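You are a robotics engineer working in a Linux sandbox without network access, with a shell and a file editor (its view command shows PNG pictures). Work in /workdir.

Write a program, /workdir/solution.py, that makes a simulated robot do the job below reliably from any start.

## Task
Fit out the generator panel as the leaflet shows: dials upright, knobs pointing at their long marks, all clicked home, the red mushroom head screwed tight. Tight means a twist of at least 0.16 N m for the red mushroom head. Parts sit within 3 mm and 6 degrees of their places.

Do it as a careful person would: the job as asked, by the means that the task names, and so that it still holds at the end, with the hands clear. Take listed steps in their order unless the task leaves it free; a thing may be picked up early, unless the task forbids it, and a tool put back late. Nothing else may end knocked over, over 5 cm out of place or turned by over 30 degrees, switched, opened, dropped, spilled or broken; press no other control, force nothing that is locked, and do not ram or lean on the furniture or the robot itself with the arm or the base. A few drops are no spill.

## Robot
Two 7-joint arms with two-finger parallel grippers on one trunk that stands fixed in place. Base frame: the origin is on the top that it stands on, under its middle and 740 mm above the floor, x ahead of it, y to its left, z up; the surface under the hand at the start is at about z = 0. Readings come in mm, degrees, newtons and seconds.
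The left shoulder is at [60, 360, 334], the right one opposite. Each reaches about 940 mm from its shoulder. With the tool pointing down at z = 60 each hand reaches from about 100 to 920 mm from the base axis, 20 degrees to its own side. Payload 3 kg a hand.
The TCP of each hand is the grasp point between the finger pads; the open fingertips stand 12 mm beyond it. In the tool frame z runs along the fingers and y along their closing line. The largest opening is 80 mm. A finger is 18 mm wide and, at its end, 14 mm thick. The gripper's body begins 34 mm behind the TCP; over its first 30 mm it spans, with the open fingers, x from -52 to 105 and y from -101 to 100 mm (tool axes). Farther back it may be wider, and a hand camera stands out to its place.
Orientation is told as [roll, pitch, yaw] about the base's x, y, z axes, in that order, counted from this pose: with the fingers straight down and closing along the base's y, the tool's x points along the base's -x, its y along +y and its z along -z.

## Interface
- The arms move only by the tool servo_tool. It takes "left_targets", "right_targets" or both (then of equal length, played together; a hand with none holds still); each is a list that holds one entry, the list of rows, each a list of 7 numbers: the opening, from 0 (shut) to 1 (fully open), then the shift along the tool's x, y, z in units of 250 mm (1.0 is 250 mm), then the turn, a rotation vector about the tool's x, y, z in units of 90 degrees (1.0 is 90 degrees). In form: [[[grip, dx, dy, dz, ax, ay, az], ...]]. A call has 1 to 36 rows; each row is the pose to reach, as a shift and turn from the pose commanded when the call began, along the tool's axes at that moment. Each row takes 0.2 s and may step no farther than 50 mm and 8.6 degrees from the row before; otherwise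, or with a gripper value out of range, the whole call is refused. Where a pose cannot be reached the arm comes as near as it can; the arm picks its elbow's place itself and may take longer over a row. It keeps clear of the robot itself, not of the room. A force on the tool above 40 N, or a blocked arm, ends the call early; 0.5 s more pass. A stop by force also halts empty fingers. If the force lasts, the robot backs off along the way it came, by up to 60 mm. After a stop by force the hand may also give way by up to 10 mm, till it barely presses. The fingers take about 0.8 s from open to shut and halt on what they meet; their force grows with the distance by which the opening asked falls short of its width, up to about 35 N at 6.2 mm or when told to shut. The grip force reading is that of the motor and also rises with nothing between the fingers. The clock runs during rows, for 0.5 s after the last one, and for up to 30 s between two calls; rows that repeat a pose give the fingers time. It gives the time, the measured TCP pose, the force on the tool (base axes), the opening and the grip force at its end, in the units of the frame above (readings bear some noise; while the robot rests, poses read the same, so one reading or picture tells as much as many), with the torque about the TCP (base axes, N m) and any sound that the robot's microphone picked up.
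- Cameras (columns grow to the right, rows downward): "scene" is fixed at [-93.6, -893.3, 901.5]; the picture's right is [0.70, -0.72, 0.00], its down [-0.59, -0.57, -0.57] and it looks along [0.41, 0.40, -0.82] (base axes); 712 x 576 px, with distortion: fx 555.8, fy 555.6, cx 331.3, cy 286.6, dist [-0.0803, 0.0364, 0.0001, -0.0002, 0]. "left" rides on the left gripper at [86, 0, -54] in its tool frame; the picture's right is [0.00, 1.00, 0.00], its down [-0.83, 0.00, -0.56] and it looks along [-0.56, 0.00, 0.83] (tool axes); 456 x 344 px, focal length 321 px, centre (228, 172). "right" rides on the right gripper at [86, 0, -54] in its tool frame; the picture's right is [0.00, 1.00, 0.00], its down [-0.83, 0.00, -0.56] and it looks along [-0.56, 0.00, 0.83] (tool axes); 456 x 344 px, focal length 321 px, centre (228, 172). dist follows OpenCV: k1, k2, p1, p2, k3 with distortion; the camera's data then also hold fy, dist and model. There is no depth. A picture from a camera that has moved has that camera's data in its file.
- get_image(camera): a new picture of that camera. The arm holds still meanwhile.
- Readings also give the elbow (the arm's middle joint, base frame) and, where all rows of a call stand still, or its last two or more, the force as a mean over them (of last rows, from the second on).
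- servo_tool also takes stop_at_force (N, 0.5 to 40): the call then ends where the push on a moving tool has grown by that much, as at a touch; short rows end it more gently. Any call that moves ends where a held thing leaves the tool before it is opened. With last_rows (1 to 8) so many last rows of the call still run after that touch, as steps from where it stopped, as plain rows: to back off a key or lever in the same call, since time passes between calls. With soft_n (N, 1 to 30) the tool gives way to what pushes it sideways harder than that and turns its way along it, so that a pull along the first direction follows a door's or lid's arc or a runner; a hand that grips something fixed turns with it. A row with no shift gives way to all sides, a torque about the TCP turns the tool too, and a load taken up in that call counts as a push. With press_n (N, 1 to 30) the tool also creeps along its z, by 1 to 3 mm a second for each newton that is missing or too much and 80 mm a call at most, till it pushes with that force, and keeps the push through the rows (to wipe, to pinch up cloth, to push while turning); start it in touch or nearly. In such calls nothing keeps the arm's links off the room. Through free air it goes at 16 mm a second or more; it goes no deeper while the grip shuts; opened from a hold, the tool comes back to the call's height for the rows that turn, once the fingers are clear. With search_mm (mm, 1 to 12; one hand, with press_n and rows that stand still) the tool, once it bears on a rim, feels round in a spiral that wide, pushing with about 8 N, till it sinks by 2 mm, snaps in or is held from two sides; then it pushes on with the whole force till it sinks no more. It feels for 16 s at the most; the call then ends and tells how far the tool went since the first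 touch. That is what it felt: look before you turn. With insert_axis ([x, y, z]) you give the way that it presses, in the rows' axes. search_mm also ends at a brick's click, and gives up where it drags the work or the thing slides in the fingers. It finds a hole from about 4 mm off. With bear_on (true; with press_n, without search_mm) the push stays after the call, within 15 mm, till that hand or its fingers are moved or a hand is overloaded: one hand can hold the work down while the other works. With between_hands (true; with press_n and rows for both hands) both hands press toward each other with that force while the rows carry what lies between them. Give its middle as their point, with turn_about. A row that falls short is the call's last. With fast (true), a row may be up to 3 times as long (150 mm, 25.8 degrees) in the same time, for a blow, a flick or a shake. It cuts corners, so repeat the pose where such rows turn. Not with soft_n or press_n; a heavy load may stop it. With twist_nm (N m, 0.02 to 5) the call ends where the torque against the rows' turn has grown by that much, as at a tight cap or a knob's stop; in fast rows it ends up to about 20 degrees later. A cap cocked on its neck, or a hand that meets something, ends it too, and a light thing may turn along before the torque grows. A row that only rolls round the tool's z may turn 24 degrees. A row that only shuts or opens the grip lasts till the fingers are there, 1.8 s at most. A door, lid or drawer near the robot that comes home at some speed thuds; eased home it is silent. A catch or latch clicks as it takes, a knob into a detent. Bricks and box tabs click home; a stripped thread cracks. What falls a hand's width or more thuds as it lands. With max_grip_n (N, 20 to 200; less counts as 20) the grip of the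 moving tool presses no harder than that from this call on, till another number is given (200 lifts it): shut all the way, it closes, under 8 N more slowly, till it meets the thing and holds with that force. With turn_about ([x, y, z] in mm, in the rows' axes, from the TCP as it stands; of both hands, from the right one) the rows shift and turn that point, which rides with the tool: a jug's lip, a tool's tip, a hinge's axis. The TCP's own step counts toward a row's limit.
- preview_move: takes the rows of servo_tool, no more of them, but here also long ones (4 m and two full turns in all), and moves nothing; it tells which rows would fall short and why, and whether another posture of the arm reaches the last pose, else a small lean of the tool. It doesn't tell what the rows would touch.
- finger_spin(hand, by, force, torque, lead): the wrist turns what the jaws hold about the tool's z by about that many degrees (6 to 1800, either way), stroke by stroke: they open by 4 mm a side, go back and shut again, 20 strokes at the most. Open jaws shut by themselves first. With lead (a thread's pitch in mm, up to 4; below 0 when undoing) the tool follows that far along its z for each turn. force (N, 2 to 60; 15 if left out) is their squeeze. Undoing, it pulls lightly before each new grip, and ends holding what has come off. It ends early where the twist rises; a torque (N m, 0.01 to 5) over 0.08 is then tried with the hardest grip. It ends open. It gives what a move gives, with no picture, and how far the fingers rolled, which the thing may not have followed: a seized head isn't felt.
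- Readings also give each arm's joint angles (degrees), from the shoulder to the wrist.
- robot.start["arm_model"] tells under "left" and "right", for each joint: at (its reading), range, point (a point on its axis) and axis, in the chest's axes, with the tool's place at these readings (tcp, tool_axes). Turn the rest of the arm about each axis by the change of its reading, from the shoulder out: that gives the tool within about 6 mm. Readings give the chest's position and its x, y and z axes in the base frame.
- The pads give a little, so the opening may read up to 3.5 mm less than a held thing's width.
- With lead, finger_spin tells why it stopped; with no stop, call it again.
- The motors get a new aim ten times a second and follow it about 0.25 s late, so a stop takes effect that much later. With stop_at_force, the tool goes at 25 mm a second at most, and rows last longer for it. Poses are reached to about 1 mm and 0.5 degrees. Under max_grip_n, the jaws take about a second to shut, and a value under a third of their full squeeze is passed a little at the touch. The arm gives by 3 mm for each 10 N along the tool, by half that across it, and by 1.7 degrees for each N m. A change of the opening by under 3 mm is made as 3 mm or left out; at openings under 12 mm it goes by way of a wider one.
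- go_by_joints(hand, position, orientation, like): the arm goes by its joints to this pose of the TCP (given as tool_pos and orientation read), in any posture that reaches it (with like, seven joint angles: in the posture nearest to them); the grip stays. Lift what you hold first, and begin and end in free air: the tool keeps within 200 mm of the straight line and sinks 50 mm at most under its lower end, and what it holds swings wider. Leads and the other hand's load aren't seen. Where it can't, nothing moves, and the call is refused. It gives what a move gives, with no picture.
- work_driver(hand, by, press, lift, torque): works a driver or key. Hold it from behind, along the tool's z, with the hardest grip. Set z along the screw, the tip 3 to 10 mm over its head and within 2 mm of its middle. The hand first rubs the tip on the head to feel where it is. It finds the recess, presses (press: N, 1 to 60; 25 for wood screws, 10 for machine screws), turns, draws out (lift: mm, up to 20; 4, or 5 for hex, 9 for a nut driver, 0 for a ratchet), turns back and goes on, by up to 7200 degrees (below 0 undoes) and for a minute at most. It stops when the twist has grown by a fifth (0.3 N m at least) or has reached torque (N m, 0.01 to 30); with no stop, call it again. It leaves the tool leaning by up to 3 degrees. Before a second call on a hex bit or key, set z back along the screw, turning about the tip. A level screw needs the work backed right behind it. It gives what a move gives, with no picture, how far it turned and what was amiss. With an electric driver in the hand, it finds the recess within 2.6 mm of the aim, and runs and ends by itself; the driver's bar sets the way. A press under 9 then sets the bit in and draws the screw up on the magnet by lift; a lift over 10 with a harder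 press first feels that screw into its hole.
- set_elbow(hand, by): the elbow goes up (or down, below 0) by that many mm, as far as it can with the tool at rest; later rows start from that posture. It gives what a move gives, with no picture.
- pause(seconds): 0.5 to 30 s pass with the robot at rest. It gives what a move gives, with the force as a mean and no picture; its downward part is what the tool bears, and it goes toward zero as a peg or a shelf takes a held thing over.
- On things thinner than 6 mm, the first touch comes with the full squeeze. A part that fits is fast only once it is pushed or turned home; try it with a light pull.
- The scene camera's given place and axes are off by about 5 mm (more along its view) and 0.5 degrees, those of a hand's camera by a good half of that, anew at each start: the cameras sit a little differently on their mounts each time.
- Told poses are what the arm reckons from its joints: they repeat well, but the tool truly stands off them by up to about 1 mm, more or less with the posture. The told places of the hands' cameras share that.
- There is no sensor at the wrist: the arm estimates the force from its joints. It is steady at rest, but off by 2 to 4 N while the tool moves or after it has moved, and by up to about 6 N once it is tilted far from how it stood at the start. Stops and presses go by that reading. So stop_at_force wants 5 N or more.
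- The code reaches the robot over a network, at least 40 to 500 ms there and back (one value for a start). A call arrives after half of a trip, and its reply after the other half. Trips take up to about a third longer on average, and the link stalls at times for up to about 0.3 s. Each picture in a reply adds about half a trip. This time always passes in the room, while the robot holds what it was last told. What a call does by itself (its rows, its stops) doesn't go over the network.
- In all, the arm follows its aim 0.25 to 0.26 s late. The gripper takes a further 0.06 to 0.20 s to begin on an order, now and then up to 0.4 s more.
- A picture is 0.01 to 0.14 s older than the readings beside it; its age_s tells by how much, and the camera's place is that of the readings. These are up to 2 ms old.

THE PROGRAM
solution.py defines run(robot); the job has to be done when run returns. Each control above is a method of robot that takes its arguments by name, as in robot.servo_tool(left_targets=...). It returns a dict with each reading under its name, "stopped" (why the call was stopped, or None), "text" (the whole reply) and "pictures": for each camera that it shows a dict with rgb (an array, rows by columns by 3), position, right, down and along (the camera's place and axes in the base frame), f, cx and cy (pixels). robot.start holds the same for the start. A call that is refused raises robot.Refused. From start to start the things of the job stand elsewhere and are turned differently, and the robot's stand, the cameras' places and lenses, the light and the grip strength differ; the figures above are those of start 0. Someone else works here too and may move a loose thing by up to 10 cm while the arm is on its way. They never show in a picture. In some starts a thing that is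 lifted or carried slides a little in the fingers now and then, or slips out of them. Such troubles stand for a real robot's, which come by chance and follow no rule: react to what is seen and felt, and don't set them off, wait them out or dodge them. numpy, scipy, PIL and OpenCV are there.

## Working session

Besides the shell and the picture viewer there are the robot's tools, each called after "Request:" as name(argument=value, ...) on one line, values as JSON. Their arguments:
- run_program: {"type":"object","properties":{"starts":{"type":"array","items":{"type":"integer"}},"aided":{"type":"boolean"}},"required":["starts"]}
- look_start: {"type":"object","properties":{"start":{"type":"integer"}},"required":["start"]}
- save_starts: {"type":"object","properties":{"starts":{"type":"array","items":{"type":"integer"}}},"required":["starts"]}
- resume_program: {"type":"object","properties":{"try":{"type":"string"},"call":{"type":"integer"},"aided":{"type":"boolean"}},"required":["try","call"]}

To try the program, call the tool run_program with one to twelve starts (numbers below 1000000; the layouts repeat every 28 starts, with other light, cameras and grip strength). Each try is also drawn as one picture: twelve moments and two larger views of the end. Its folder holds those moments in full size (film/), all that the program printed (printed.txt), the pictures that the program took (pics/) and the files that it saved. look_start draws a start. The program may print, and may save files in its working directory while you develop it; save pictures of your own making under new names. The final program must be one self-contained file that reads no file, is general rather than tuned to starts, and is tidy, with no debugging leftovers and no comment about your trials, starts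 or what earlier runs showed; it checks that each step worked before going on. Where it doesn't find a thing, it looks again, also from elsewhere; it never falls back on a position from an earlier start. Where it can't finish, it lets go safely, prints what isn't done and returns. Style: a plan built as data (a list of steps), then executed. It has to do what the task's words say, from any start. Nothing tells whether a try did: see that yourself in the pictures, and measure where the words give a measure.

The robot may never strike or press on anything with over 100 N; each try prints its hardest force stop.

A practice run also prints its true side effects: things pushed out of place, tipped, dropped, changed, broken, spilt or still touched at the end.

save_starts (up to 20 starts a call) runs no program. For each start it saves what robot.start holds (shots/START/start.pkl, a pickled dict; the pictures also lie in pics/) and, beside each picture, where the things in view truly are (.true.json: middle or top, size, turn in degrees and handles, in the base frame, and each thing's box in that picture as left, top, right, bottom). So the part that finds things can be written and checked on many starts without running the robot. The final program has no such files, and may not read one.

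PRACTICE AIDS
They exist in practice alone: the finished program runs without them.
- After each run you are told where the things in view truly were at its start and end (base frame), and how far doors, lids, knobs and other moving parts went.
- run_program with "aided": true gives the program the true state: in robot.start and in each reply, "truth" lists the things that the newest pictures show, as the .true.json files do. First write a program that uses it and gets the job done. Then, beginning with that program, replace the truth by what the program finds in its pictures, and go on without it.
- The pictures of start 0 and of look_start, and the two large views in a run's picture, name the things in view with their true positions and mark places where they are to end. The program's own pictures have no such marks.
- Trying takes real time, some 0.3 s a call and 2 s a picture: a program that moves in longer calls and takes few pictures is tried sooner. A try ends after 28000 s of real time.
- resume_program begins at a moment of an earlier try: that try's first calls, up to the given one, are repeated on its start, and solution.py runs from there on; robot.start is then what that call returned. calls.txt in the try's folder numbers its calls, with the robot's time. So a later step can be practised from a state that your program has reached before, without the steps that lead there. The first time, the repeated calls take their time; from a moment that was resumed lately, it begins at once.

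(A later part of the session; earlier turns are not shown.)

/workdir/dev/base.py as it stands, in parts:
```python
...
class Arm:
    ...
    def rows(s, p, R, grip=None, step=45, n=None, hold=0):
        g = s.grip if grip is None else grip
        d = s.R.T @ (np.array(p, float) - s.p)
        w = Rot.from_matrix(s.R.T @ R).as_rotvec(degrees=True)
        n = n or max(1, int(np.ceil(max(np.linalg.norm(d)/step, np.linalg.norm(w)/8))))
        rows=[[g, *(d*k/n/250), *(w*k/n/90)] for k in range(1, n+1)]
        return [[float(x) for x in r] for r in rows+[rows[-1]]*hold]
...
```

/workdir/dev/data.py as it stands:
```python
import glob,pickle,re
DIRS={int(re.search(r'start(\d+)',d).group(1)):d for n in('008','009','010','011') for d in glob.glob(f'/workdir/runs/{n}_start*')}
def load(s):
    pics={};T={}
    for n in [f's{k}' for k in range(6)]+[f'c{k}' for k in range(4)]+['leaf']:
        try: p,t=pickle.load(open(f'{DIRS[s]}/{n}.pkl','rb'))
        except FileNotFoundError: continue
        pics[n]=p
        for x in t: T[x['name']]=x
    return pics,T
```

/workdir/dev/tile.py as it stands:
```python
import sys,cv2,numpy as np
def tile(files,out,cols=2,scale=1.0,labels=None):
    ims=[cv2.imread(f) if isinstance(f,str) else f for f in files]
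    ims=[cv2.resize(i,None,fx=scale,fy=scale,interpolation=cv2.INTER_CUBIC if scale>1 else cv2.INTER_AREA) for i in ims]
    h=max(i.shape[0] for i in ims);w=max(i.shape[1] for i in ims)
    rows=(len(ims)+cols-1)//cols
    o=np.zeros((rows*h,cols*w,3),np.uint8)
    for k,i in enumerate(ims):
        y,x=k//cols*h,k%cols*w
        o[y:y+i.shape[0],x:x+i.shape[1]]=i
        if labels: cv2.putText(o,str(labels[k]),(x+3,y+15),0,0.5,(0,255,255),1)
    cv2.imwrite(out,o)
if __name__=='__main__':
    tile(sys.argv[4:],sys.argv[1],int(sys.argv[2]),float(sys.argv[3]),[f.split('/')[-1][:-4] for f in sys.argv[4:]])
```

View /workdir/view/a.png

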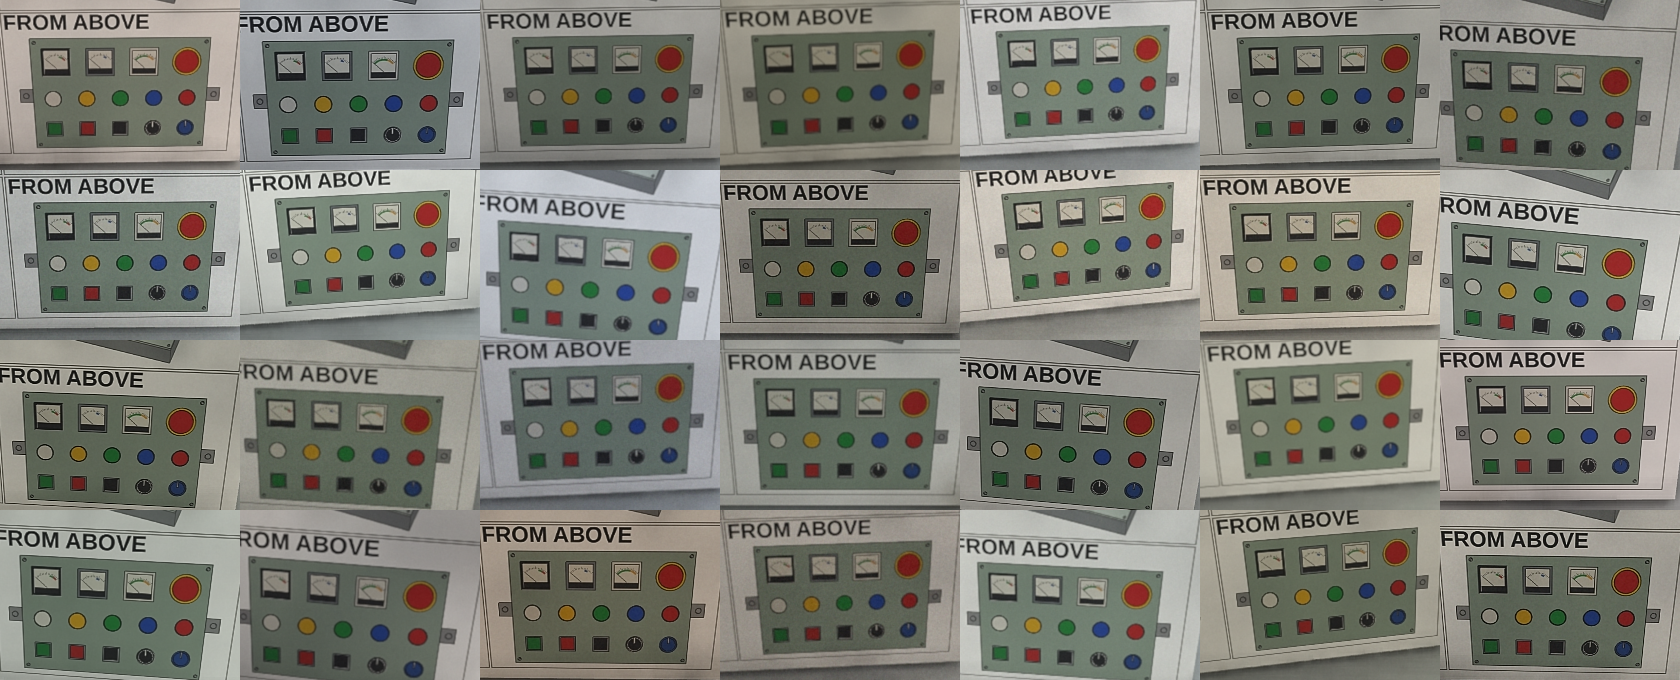

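```bash
cd /workdir/dev
cat > cal0.py <<'E'
import numpy as np,cv2,pickle,sys
from scipy.spatial.transform import Rotation as Rot
from scipy.optimize import least_squares
from data import load
def cam(pic,m):
    A=np.array([pic['right'],pic['down'],pic['along']],float)
    u,_,vt=np.linalg.svd(A);A=u@vt
    return pic['position']+m[:3]@A, Rot.from_rotvec(m[3:6],degrees=True).as_matrix()@A
def proj(pic,m,P):
    o,A=cam(pic,m);c=(P-o)@A.T
    f=pic['f']*(1+(m[6] if len(m)>6 else 0))
    return np.stack([pic['cx']-.5+f*c[...,0]/c[...,2],pic['cy']-.5+f*c[...,1]/c[...,2]],-1)
def world(pose,L):
    a=np.radians(pose[3]);c,s=np.cos(a),np.sin(a)
    return np.stack([pose[0]+c*L[...,0]-s*L[...,1],pose[1]+s*L[...,0]+c*L[...,1],pose[2]+0*L[...,0]],-1)
def rect(u,v,h,w,n=3.):
    P=[];N=[]
    for sg in(1,-1):
        for t in np.arange(-w/2+2,w/2-1.9,n): P.append([u+sg*h/2,v+t]);N.append([sg,0])
        for t in np.linspace(-h/2+2,h/2-2,max(3,int(h/n))): P.append([u+t,v+sg*w/2]);N.append([0,sg])
    return np.array(P),np.array(N,float)
def circ(u,v,d):
    a=np.linspace(0,2*np.pi,24,endpoint=False);N=np.stack([np.cos(a),np.sin(a)],-1)
    return [u,v]+N*d/2,N
F=[]
for v in(108,34,-40): F+=[('L',rect(28,v,9.5,48)),('H',rect(58.5,v,45,45))]
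for v in(116,58,0,-58,-116): F+=[('L',rect(-27.6,v,9.5,48)),('L',rect(-85.8,v,9.5,48)),('H',circ(-6,v,22.3))]
for v in(116,58,0): F+=[('H',rect(-63,v,22.3,22.3))]
PP=np.vstack([f[1][0] for f in F]);NN=np.vstack([f[1][1] for f in F]);ID=np.concatenate([[i]*len(f[1][0]) for i,f in enumerate(F)]);HOLE=np.array([F[i][0]=='H' for i in ID])
def measure(pic,m,pose,w):
    g=cv2.GaussianBlur(pic['rgb'][...,1].astype(np.float32),(0,0),0.5)
    P=world(pose,PP);uv=proj(pic,m,P);T=np.stack([-NN[:,1],NN[:,0]],-1)
    t=proj(pic,m,world(pose,PP+T*.1))-uv;n=np.stack([t[:,1],-t[:,0]],-1);n/=np.linalg.norm(n,axis=1)[:,None]
    n*=np.sign(((proj(pic,m,world(pose,PP+NN*.1))-uv)*n).sum(1))[:,None]
    o,A=cam(pic,m);Nw=world(pose,PP+NN)-P
    ok=(uv[:,0]>6)&(uv[:,0]<449)&(uv[:,1]>6)&(uv[:,1]<337)&~((uv[:,1]>255)&(abs(uv[:,0]-228)>115))&(~HOLE|(((o-P)*Nw).sum(1)>0))
    s=np.arange(-w,w+.01,.25);S=(uv[:,None]+n[:,None]*s[:,None]).astype(np.float32)
    pr=cv2.remap(g,S[...,0],S[...,1],cv2.INTER_CUBIC);d=pr[:,4:]-pr[:,:-4];sd=s[2:-2]
    k=d[:,1:-1].argmax(1)+1;r=np.arange(len(k));a,b,c=d[r,k-1],d[r,k],d[r,k+1]
    off=sd[k]+.25*np.clip(.5*(a-c)/np.minimum(a-2*b+c,-1e-6),-1,1)
    ok&=(b>8)&(k>1)&(k<d.shape[1]-2)
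    return np.where(ok)[0],(uv+n*off[:,None])[ok],n[ok]
def fit(pics,pose,withf=False):
    x=np.r_[pose,np.zeros(7),0,0]
    for w in(7,5,3,2.5):
        M=[measure(p,x[4:11],x[:4],w) for p in pics]
        def res(x):
            return np.concatenate([((proj(p,x[4:11],world(x[:4],PP[i]))-q)*n).sum(1)+np.where(HOLE[i],x[11],x[12]) for p,(i,q,n) in zip(pics,M)]+[x[4:7]/3,x[7:10]/.3,[x[10]*(10 if withf else 1e4)]])
        x=least_squares(res,x,loss='soft_l1',f_scale=.3,x_scale='jac').x
    r=res(x)
    return x,M,r
if __name__=='__main__':
    out={};rows=[]
    for s in range(28):
        pics,T=load(s);py=round((T['yellow stop collar']['centre'][1]-215+50)/100)*100-50
        P=[pics[f'c{k}'] for k in range(4)]
        x,M,r=fit(P,[329.5,py,58,0],len(sys.argv)>1)
        print(s,np.round(x,2),len(r),'med %.2f'%np.median(abs(r)))
        out[s]=x
        for p,(i,q,n) in zip(P,M):
            uv=proj(p,x[4:11],world(x[:4],PP[i]));sc=((proj(p,x[4:11],world(x[:4],PP[i]+NN[i]))-uv)*n).sum(1)
            rows.append(np.c_[i,((q-uv)*n).sum(1)/sc,1/sc])
    pickle.dump(out,open('cal0.pkl','wb'))
    R=np.vstack(rows);i=R[:,0].astype(int)
    for k,f in enumerate(F):
        m=(ID[i]==k)&(abs(R[:,1])<1);N=NN[i[m]]
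        A=np.c_[N,abs(N)] if len(f[1][0])!=24 else np.c_[N,np.ones(len(N))]
        print(f[0],f[1][0].mean(0).round(1),np.linalg.lstsq(A,R[m,1],rcond=None)[0].round(2))
E
python3 cal0.py
```

```text
0 [ 3.3139e+02 -4.4995e+02  4.9680e+01 -0.0000e+00  7.7000e-01  5.9000e-01
 -1.2300e+00  7.0000e-02  1.7000e-01 -1.1000e-01 -0.0000e+00 -6.0000e-02
  2.0000e-02] 2371 med 0.15
1 [ 3.3176e+02 -3.4965e+02  4.9830e+01  2.0000e-02 -9.9000e-01  2.4500e+00
  8.1200e+00 -7.0000e-02 -2.0000e-01 -1.7000e-01  0.0000e+00  8.0000e-02
  4.0000e-02] 2308 med 0.12
2 [ 3.3064e+02 -4.5000e+02  4.9590e+01  3.1000e-01  5.0000e-01 -5.6000e-01
 -1.0200e+00  2.9000e-01 -2.3000e-01  2.6000e-01  0.0000e+00 -1.8000e-01
  3.0000e-02] 2372 med 0.17
3 [ 3.3091e+02 -3.4974e+02  5.0140e+01  1.5000e-01  1.2200e+00  3.3000e-01
  3.0400e+00  2.3000e-01  5.0000e-01 -1.4000e-01 -0.0000e+00 -3.9000e-01
  4.0000e-02] 2343 med 0.24
4 [ 3.3184e+02 -3.5015e+02  4.8680e+01  1.6000e-01 -1.7300e+00 -3.8000e-01
 -1.7100e+00 -5.0000e-02  1.1000e-01  5.6000e-01 -0.0000e+00 -2.3000e-01
  1.0000e-02] 2381 med 0.19
5 [ 3.3099e+02 -3.4951e+02  5.0170e+01  2.3000e-01  1.7100e+00  6.0000e-02
  9.5000e-01  2.4000e-01 -9.0000e-02  2.0000e-01 -0.0000e+00  2.0000e-02
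  4.0000e-02] 2353 med 0.13
6 [ 3.3129e+02 -3.4926e+02  4.9850e+01  3.1000e-01 -3.8100e+00  1.8100e+00
  3.2000e-01 -1.1000e-01 -1.0000e-02 -8.0000e-02 -0.0000e+00 -1.1000e-01
  2.0000e-02] 2364 med 0.15
7 [ 3.3228e+02 -4.5082e+02  4.9570e+01 -7.0000e-02  1.2000e+00 -2.3200e+00
 -2.0000e-02 -8.0000e-02 -1.0000e-01 -1.0000e-02 -0.0000e+00  6.0000e-02
  3.0000e-02] 2420 med 0.12
8 [ 3.3160e+02 -4.5022e+02  4.9840e+01 -1.8000e-01 -1.9800e+00  3.0000e-02
 -2.1300e+00 -2.2000e-01 -3.0000e-02 -8.0000e-02 -0.0000e+00 -2.0000e-02
  2.0000e-02] 2376 med 0.14
9 [ 3.3104e+02 -3.4931e+02  4.9220e+01  1.3000e-01  3.6800e+00  5.5000e-01
  1.2900e+00  8.0000e-02  3.0000e-01  3.7000e-01 -0.0000e+00 -3.5000e-01
  3.0000e-02] 2353 med 0.24
10 [ 3.3156e+02 -4.4981e+02  5.0530e+01  4.8000e-01  1.5000e-01 -6.0000e-01
 -3.8100e+00  2.0000e-01  9.0000e-02  3.3000e-01 -0.0000e+00  8.0000e-02
  3.0000e-02] 2384 med 0.12
11 [ 3.3066e+02 -4.4967e+02  5.0920e+01 -7.4000e-01  2.4100e+00  4.7000e-01
 -1.7700e+00 -4.5000e-01  4.7000e-01 -5.8000e-01 -0.0000e+00 -6.0000e-02
  1.0000e-02] 2398 med 0.15
12 [ 3.3059e+02 -4.5001e+02  4.8900e+01  4.0000e-02  6.9000e-01 -5.2000e-01
  2.7200e+00  4.0000e-02  2.1000e-01  3.7000e-01  0.0000e+00 -1.0000e-02
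  1.0000e-02] 2352 med 0.15
13 [ 3.3154e+02 -4.5057e+02  4.9130e+01  1.8000e-01  1.2600e+00 -4.8000e-01
 -2.1000e-01 -3.0000e-02 -1.7000e-01  1.0000e-02  0.0000e+00  5.0000e-02
  2.0000e-02] 2370 med 0.13
14 [ 3.3001e+02 -3.4971e+02  4.8760e+01 -2.8000e-01  4.8000e-01  2.4300e+00
 -5.0000e+00 -7.0000e-02 -3.0000e-02 -4.9000e-01  0.0000e+00  1.2000e-01
  4.0000e-02] 2377 med 0.11
15 [ 3.3106e+02 -4.5086e+02  5.0400e+01  3.1000e-01 -3.4100e+00  1.0600e+00
 -2.8500e+00 -6.0000e-02 -1.7000e-01  2.2000e-01 -0.0000e+00 -3.5000e-01
  2.0000e-02] 2378 med 0.24
16 [ 3.3169e+02 -2.5048e+02  4.8900e+01 -3.8000e-01 -2.2000e-01 -3.1500e+00
  6.1400e+00  5.0000e-02  3.7000e-01 -1.4000e-01 -0.0000e+00 -3.3000e-01
  1.0000e-02] 2347 med 0.24
17 [ 3.3120e+02 -4.5042e+02  4.9060e+01 -2.4000e-01  3.7300e+00 -5.0000e-02
  2.8200e+00 -1.0000e-02  8.0000e-02 -2.7000e-01 -0.0000e+00 -3.2000e-01
  2.0000e-02] 2360 med 0.24
18 [ 3.3119e+02 -3.4957e+02  4.9380e+01 -2.3000e-01  1.7100e+00 -2.0400e+00
 -3.9300e+00 -1.3000e-01  1.4000e-01 -2.3000e-01  0.0000e+00  1.0000e-01
  3.0000e-02] 2456 med 0.11
19 [ 3.3244e+02 -4.4970e+02  5.0560e+01 -2.0000e-01 -1.3500e+00  9.5000e-01
  1.7100e+00 -4.2000e-01 -2.8000e-01  1.0000e-02 -0.0000e+00 -3.3000e-01
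  1.0000e-02] 2370 med 0.24
20 [ 3.3202e+02 -3.4998e+02  5.0700e+01  4.5000e-01 -4.2900e+00  8.8000e-01
 -2.7600e+00 -4.2000e-01 -4.0000e-01  4.1000e-01  0.0000e+00  6.0000e-02
  3.0000e-02] 2431 med 0.13
21 [ 3.3183e+02 -4.4930e+02  4.9760e+01 -1.2000e-01 -5.2000e-01 -4.0000e-01
  1.9400e+00 -1.4000e-01 -5.4000e-01 -1.0000e-02  0.0000e+00  1.0000e-02
  3.0000e-02] 2365 med 0.13
22 [ 3.3185e+02 -4.5013e+02  5.0350e+01 -1.5000e-01 -9.2000e-01 -9.0000e-01
  4.5800e+00 -1.3000e-01 -1.6000e-01 -1.4000e-01 -0.0000e+00 -2.4000e-01
  0.0000e+00] 2345 med 0.20
23 [ 3.3144e+02 -4.5018e+02  4.9530e+01  3.5000e-01  2.1800e+00  8.9000e-01
  1.6700e+00 -2.9000e-01 -8.0000e-02  1.7000e-01 -0.0000e+00  9.0000e-02
  3.0000e-02] 2362 med 0.12
24 [ 3.3177e+02 -4.5038e+02  4.9640e+01  3.5000e-01 -1.7700e+00  7.2000e-01
 -1.7000e+00 -4.2000e-01 -2.4000e-01  2.2000e-01 -0.0000e+00 -2.9000e-01
  0.0000e+00] 2383 med 0.21
25 [ 3.3127e+02 -3.4859e+02  4.9220e+01 -1.9000e-01  1.4000e-01  8.6000e-01
 -5.2900e+00  2.4000e-01  2.3000e-01 -4.2000e-01 -0.0000e+00 -2.8000e-01
  1.0000e-02] 2400 med 0.20
26 [ 3.3181e+02 -3.4964e+02  4.9770e+01  1.8000e-01  4.4000e-01  1.1300e+00
  4.4600e+00  1.7000e-01 -5.0000e-02 -4.0000e-02 -0.0000e+00 -1.0000e-02
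  2.0000e-02] 2339 med 0.14
27 [ 3.3102e+02 -4.4976e+02  4.9710e+01 -3.6000e-01  2.5000e-01  2.0800e+00
 -8.0000e-01  1.1000e-01 -6.0000e-02 -3.0000e-02  0.0000e+00  9.0000e-02
  3.0000e-02] 2350 med 0.12
L [ 28.  107.2] [-0.08  0.22  0.13 -0.06]
H [ 58.5 107.5] [ 0.1  -0.04 -0.1   0.04]
L [28.  33.2] [-0.04  0.03  0.09 -0.14]
H [58.5 33.5] [ 0.09 -0.02 -0.09  0.02]
L [ 28.  -40.8] [-0.09 -0.1   0.06 -0.13]
H [ 58.5 -40.5] [ 0.09  0.05 -0.09  0.05]
L [-27.6 115.2] [-0.01  0.28  0.05 -0.13]
L [-85.8 115.2] [ 0.11  0.29  0.05 -0.12]
H [ -6. 116.] [-0.22  0.   -0.17]
L [-27.6  57.2] [ 0.    0.14  0.04 -0.06]
L [-85.8  57.2] [ 0.09  0.14  0.01 -0.03]
H [-6. 58.] [-0.22  0.04 -0.15]
L [-27.6  -0.8] [-0.   -0.02 -0.   -0.11]
L [-85.8  -0.8] [ 0.08 -0.03  0.06 -0.1 ]
H [-6. -0.] [-0.25 -0.   -0.14]
L [-27.6 -58.8] [ 0.01 -0.13  0.08 -0.12]
L [-85.8 -58.8] [ 0.08 -0.13 -0.08 -0.1 ]
H [ -6. -58.] [-0.25  0.01 -0.13]
L [ -27.6 -116.8] [-0.02 -0.23  0.02 -0.12]
L [ -85.8 -116.8] [ 0.08 -0.24  0.12 -0.12]
H [  -6. -116.] [-0.23  0.06 -0.18]
H [-63.  115.9] [-0.28  0.03 -0.01 -0.03]
H [-63.   57.9] [-0.28  0.04  0.03 -0.04]
H [-63.   -0.1] [-0.29 -0.01  0.05 -0.07]
```

```bash
cd /workdir/dev
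cat > wire.py <<'E'
from cal0 import *
from tile import tile
m=pickle.load(open('cal0.pkl','rb'))[1][4:11]
def ring(c,d,z,sq=False,yaw=0):
    if sq:
        a=np.radians(yaw+45+90*np.arange(5));r=d/2*2**.5
    else: a=np.linspace(0,2*np.pi,49);r=d/2
    return np.stack([c[0]+r*np.cos(a),c[1]+r*np.sin(a),z+0*a],-1)
def show(name,c,rings,sq=False,yaw=0,half=62,k=5,run='005_start1'):
    pic=pickle.load(open(f'../runs/{run}/{name}.pkl','rb'))[0]
    mid=proj(pic,m,np.array([c[0],c[1],np.mean([z for d,z in rings])])).round().astype(int)
    M=np.array([[k,0,-(mid[0]-half)*k],[0,k,-(mid[1]-half)*k]],float)
    im=cv2.warpAffine(pic['rgb'][...,::-1],M,(2*half*k,2*half*k),flags=cv2.INTER_CUBIC)
    im=(255*(im/255.)**.6).astype(np.uint8)
    for d,z in rings:
        R=ring(c,d,z,sq,yaw)
        if sq: R=np.vstack([np.linspace(R[i],R[i+1],12) for i in range(4)])
        for u in proj(pic,m,R)*k+M[:,2]: cv2.circle(im,tuple(u.round().astype(int)),1,(0,255,255),-1)
    return im
if __name__=='__main__':
    ims=[show('redlamp1',(300,-643),[(22,0),(29,26),(29,31),(27,36)]),
     show('green1',(346,-571),[(22,0),(28,26),(28,35),(22,38)],True,-15),
     show('meter1',(292,-60),[(44.5,0),(48,30),(48,41)],True,14,half=88,k=3.5 and 3),
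     show('knob1',(168,-144),[(30,0),(30,2),(25,19)]),
     show('mush1',(271,-127),[(22,0),(40,10),(40,20)],half=77,k=4),
     show('stud1',(390,-462),[(22,50),(22,68),(8,70),(8,80)])]
    tile(ims,'../view/a.png',3,1.0)
E
python3 wire.py
```

```text
(no output)
```

View /workdir/view/a.png

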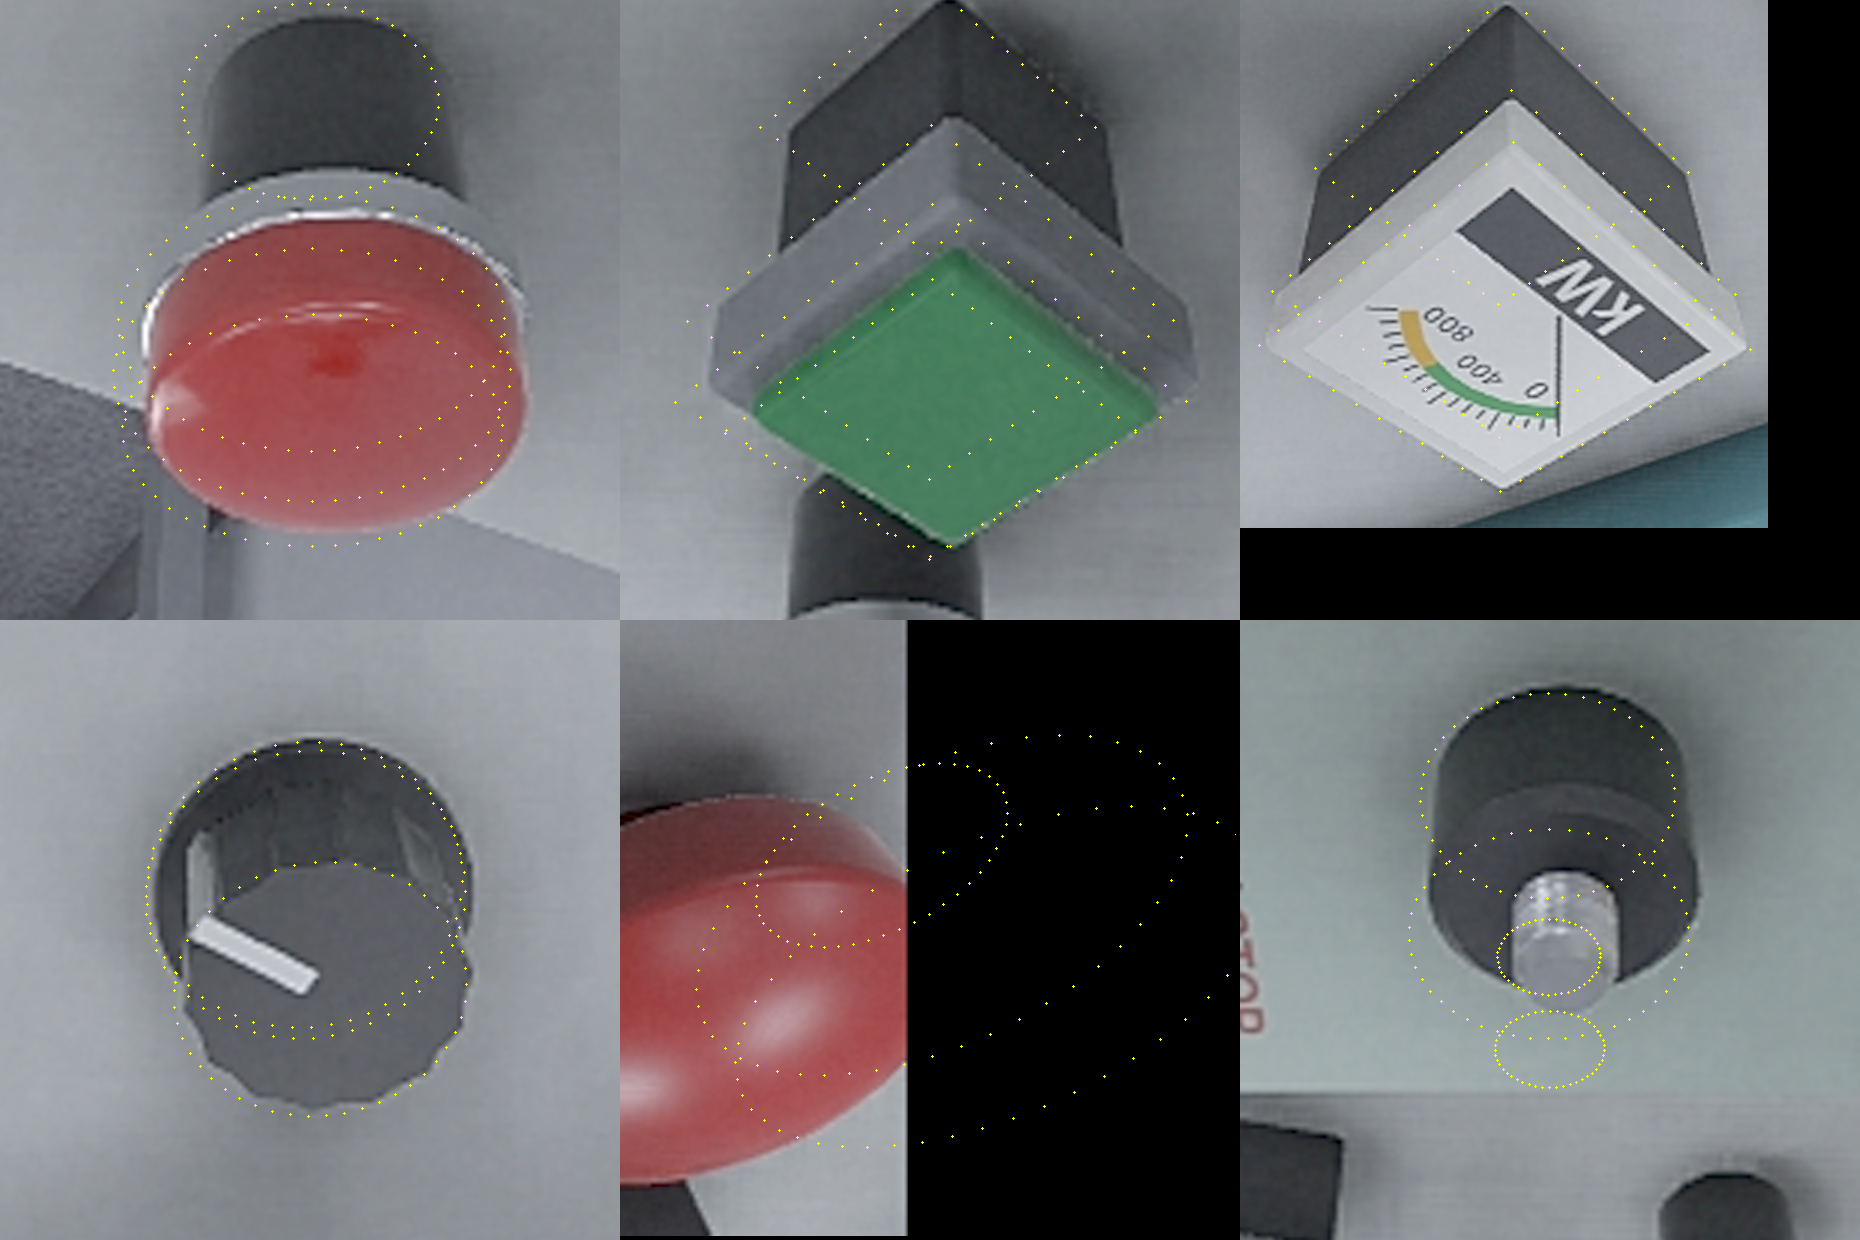

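```bash
cd /workdir; ls; cat dev/base.py; ls dev runs
```

```text
dev
pics
runs
shots
solution.py
start0
view
import time, pickle
import numpy as np
import cv2
from scipy.spatial.transform import Rotation as Rot
R0 = np.diag([-1.0, 1.0, -1.0])
def rpy(r, p, y):
    return Rot.from_euler('xyz', [r, p, y], degrees=True).as_matrix() @ R0
def to_rpy(R):
    return Rot.from_matrix(R @ R0).as_euler('xyz', degrees=True)
class Arm:
    def __init__(s, robot, side):
        s.robot, s.side = robot, side
        s.take(robot.start); s.grip = s.width/80
        s.grip=min(1,s.grip)
    def take(s, r):
        s.r = r
        s.p = np.array(r[s.side+'_tool_pos'], float)
        s.R = rpy(*r[s.side+'_orientation'])
        s.width = r[s.side+'_gripper_width']
        s.q = r[s.side+'_joint angles']
        s.F = np.array(r[s.side+'_contact_force'])
        return r
    def rows(s, p, R, grip=None, step=45, n=None, hold=0):
        g = s.grip if grip is None else grip
        d = s.R.T @ (np.array(p, float) - s.p)
        w = Rot.from_matrix(s.R.T @ R).as_rotvec(degrees=True)
        n = n or max(1, int(np.ceil(max(np.linalg.norm(d)/step, np.linalg.norm(w)/8))))
        rows=[[g, *(d*k/n/250), *(w*k/n/90)] for k in range(1, n+1)]
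        return [[float(x) for x in r] for r in rows+[rows[-1]]*hold]
    def go(s, p=None, R=None, grip=None, step=45, n=None, hold=0, **kw):
        p = s.p if p is None else p; R = s.R if R is None else R
        rows = s.rows(p, R, grip, step, n, hold)
        if grip is not None: s.grip = grip
        t=time.time()
        r = s.take(s.robot.servo_tool(**{s.side+'_targets': [rows]}, **kw))
        print('go',s.side, np.round(p,1), np.round(to_rpy(R),1), '->', s.p, r[s.side+'_orientation'], 'q',s.q,'F', s.F,'T',r[s.side+'_ft_torque'], 'w', s.width, 'stop', r['stopped'], 't', r['t'], list(r.get('pictures',{})), 'real %.1f'%(time.time()-t))
        return r
    def look(s, name=None):
        t=time.time()
        r = s.robot.get_image(camera=s.side)
        pic=r['pictures'][s.side]
        if name: pickle.dump((pic,r.get('truth')),open(name+'.pkl','wb'))
        return pic
CAM=np.array([86,0,-54.0]); CAX=np.array([[0,1,0],[-.8267,0,-.5627],[-.5627,0,.8267]])
def view_pose(target, dist, pitch, yaw, roll=0):
    R=rpy(roll,pitch,yaw)
    c=np.array(target,float)-dist*(R@CAX[2])
    return c-R@CAM, R
dev:
base.py
cal0.pkl
cal0.py
cam.py
data.py
layouts.pkl
plot.py
stats.py
tile.py
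wire.py

runs:
002_start1
004_start1
005_start1
006_start1
007_start1
008_start12
008_start8
009_start0
009_start1
009_start10
009_start11
009_start13
009_start2
009_start3
009_start4
009_start5
009_start6
009_start7
009_start9
010_start14
010_start15
010_start16
010_start17
010_start18
010_start19
010_start20
010_start21
010_start22
010_start23
010_start24
010_start25
011_start26
011_start27
```

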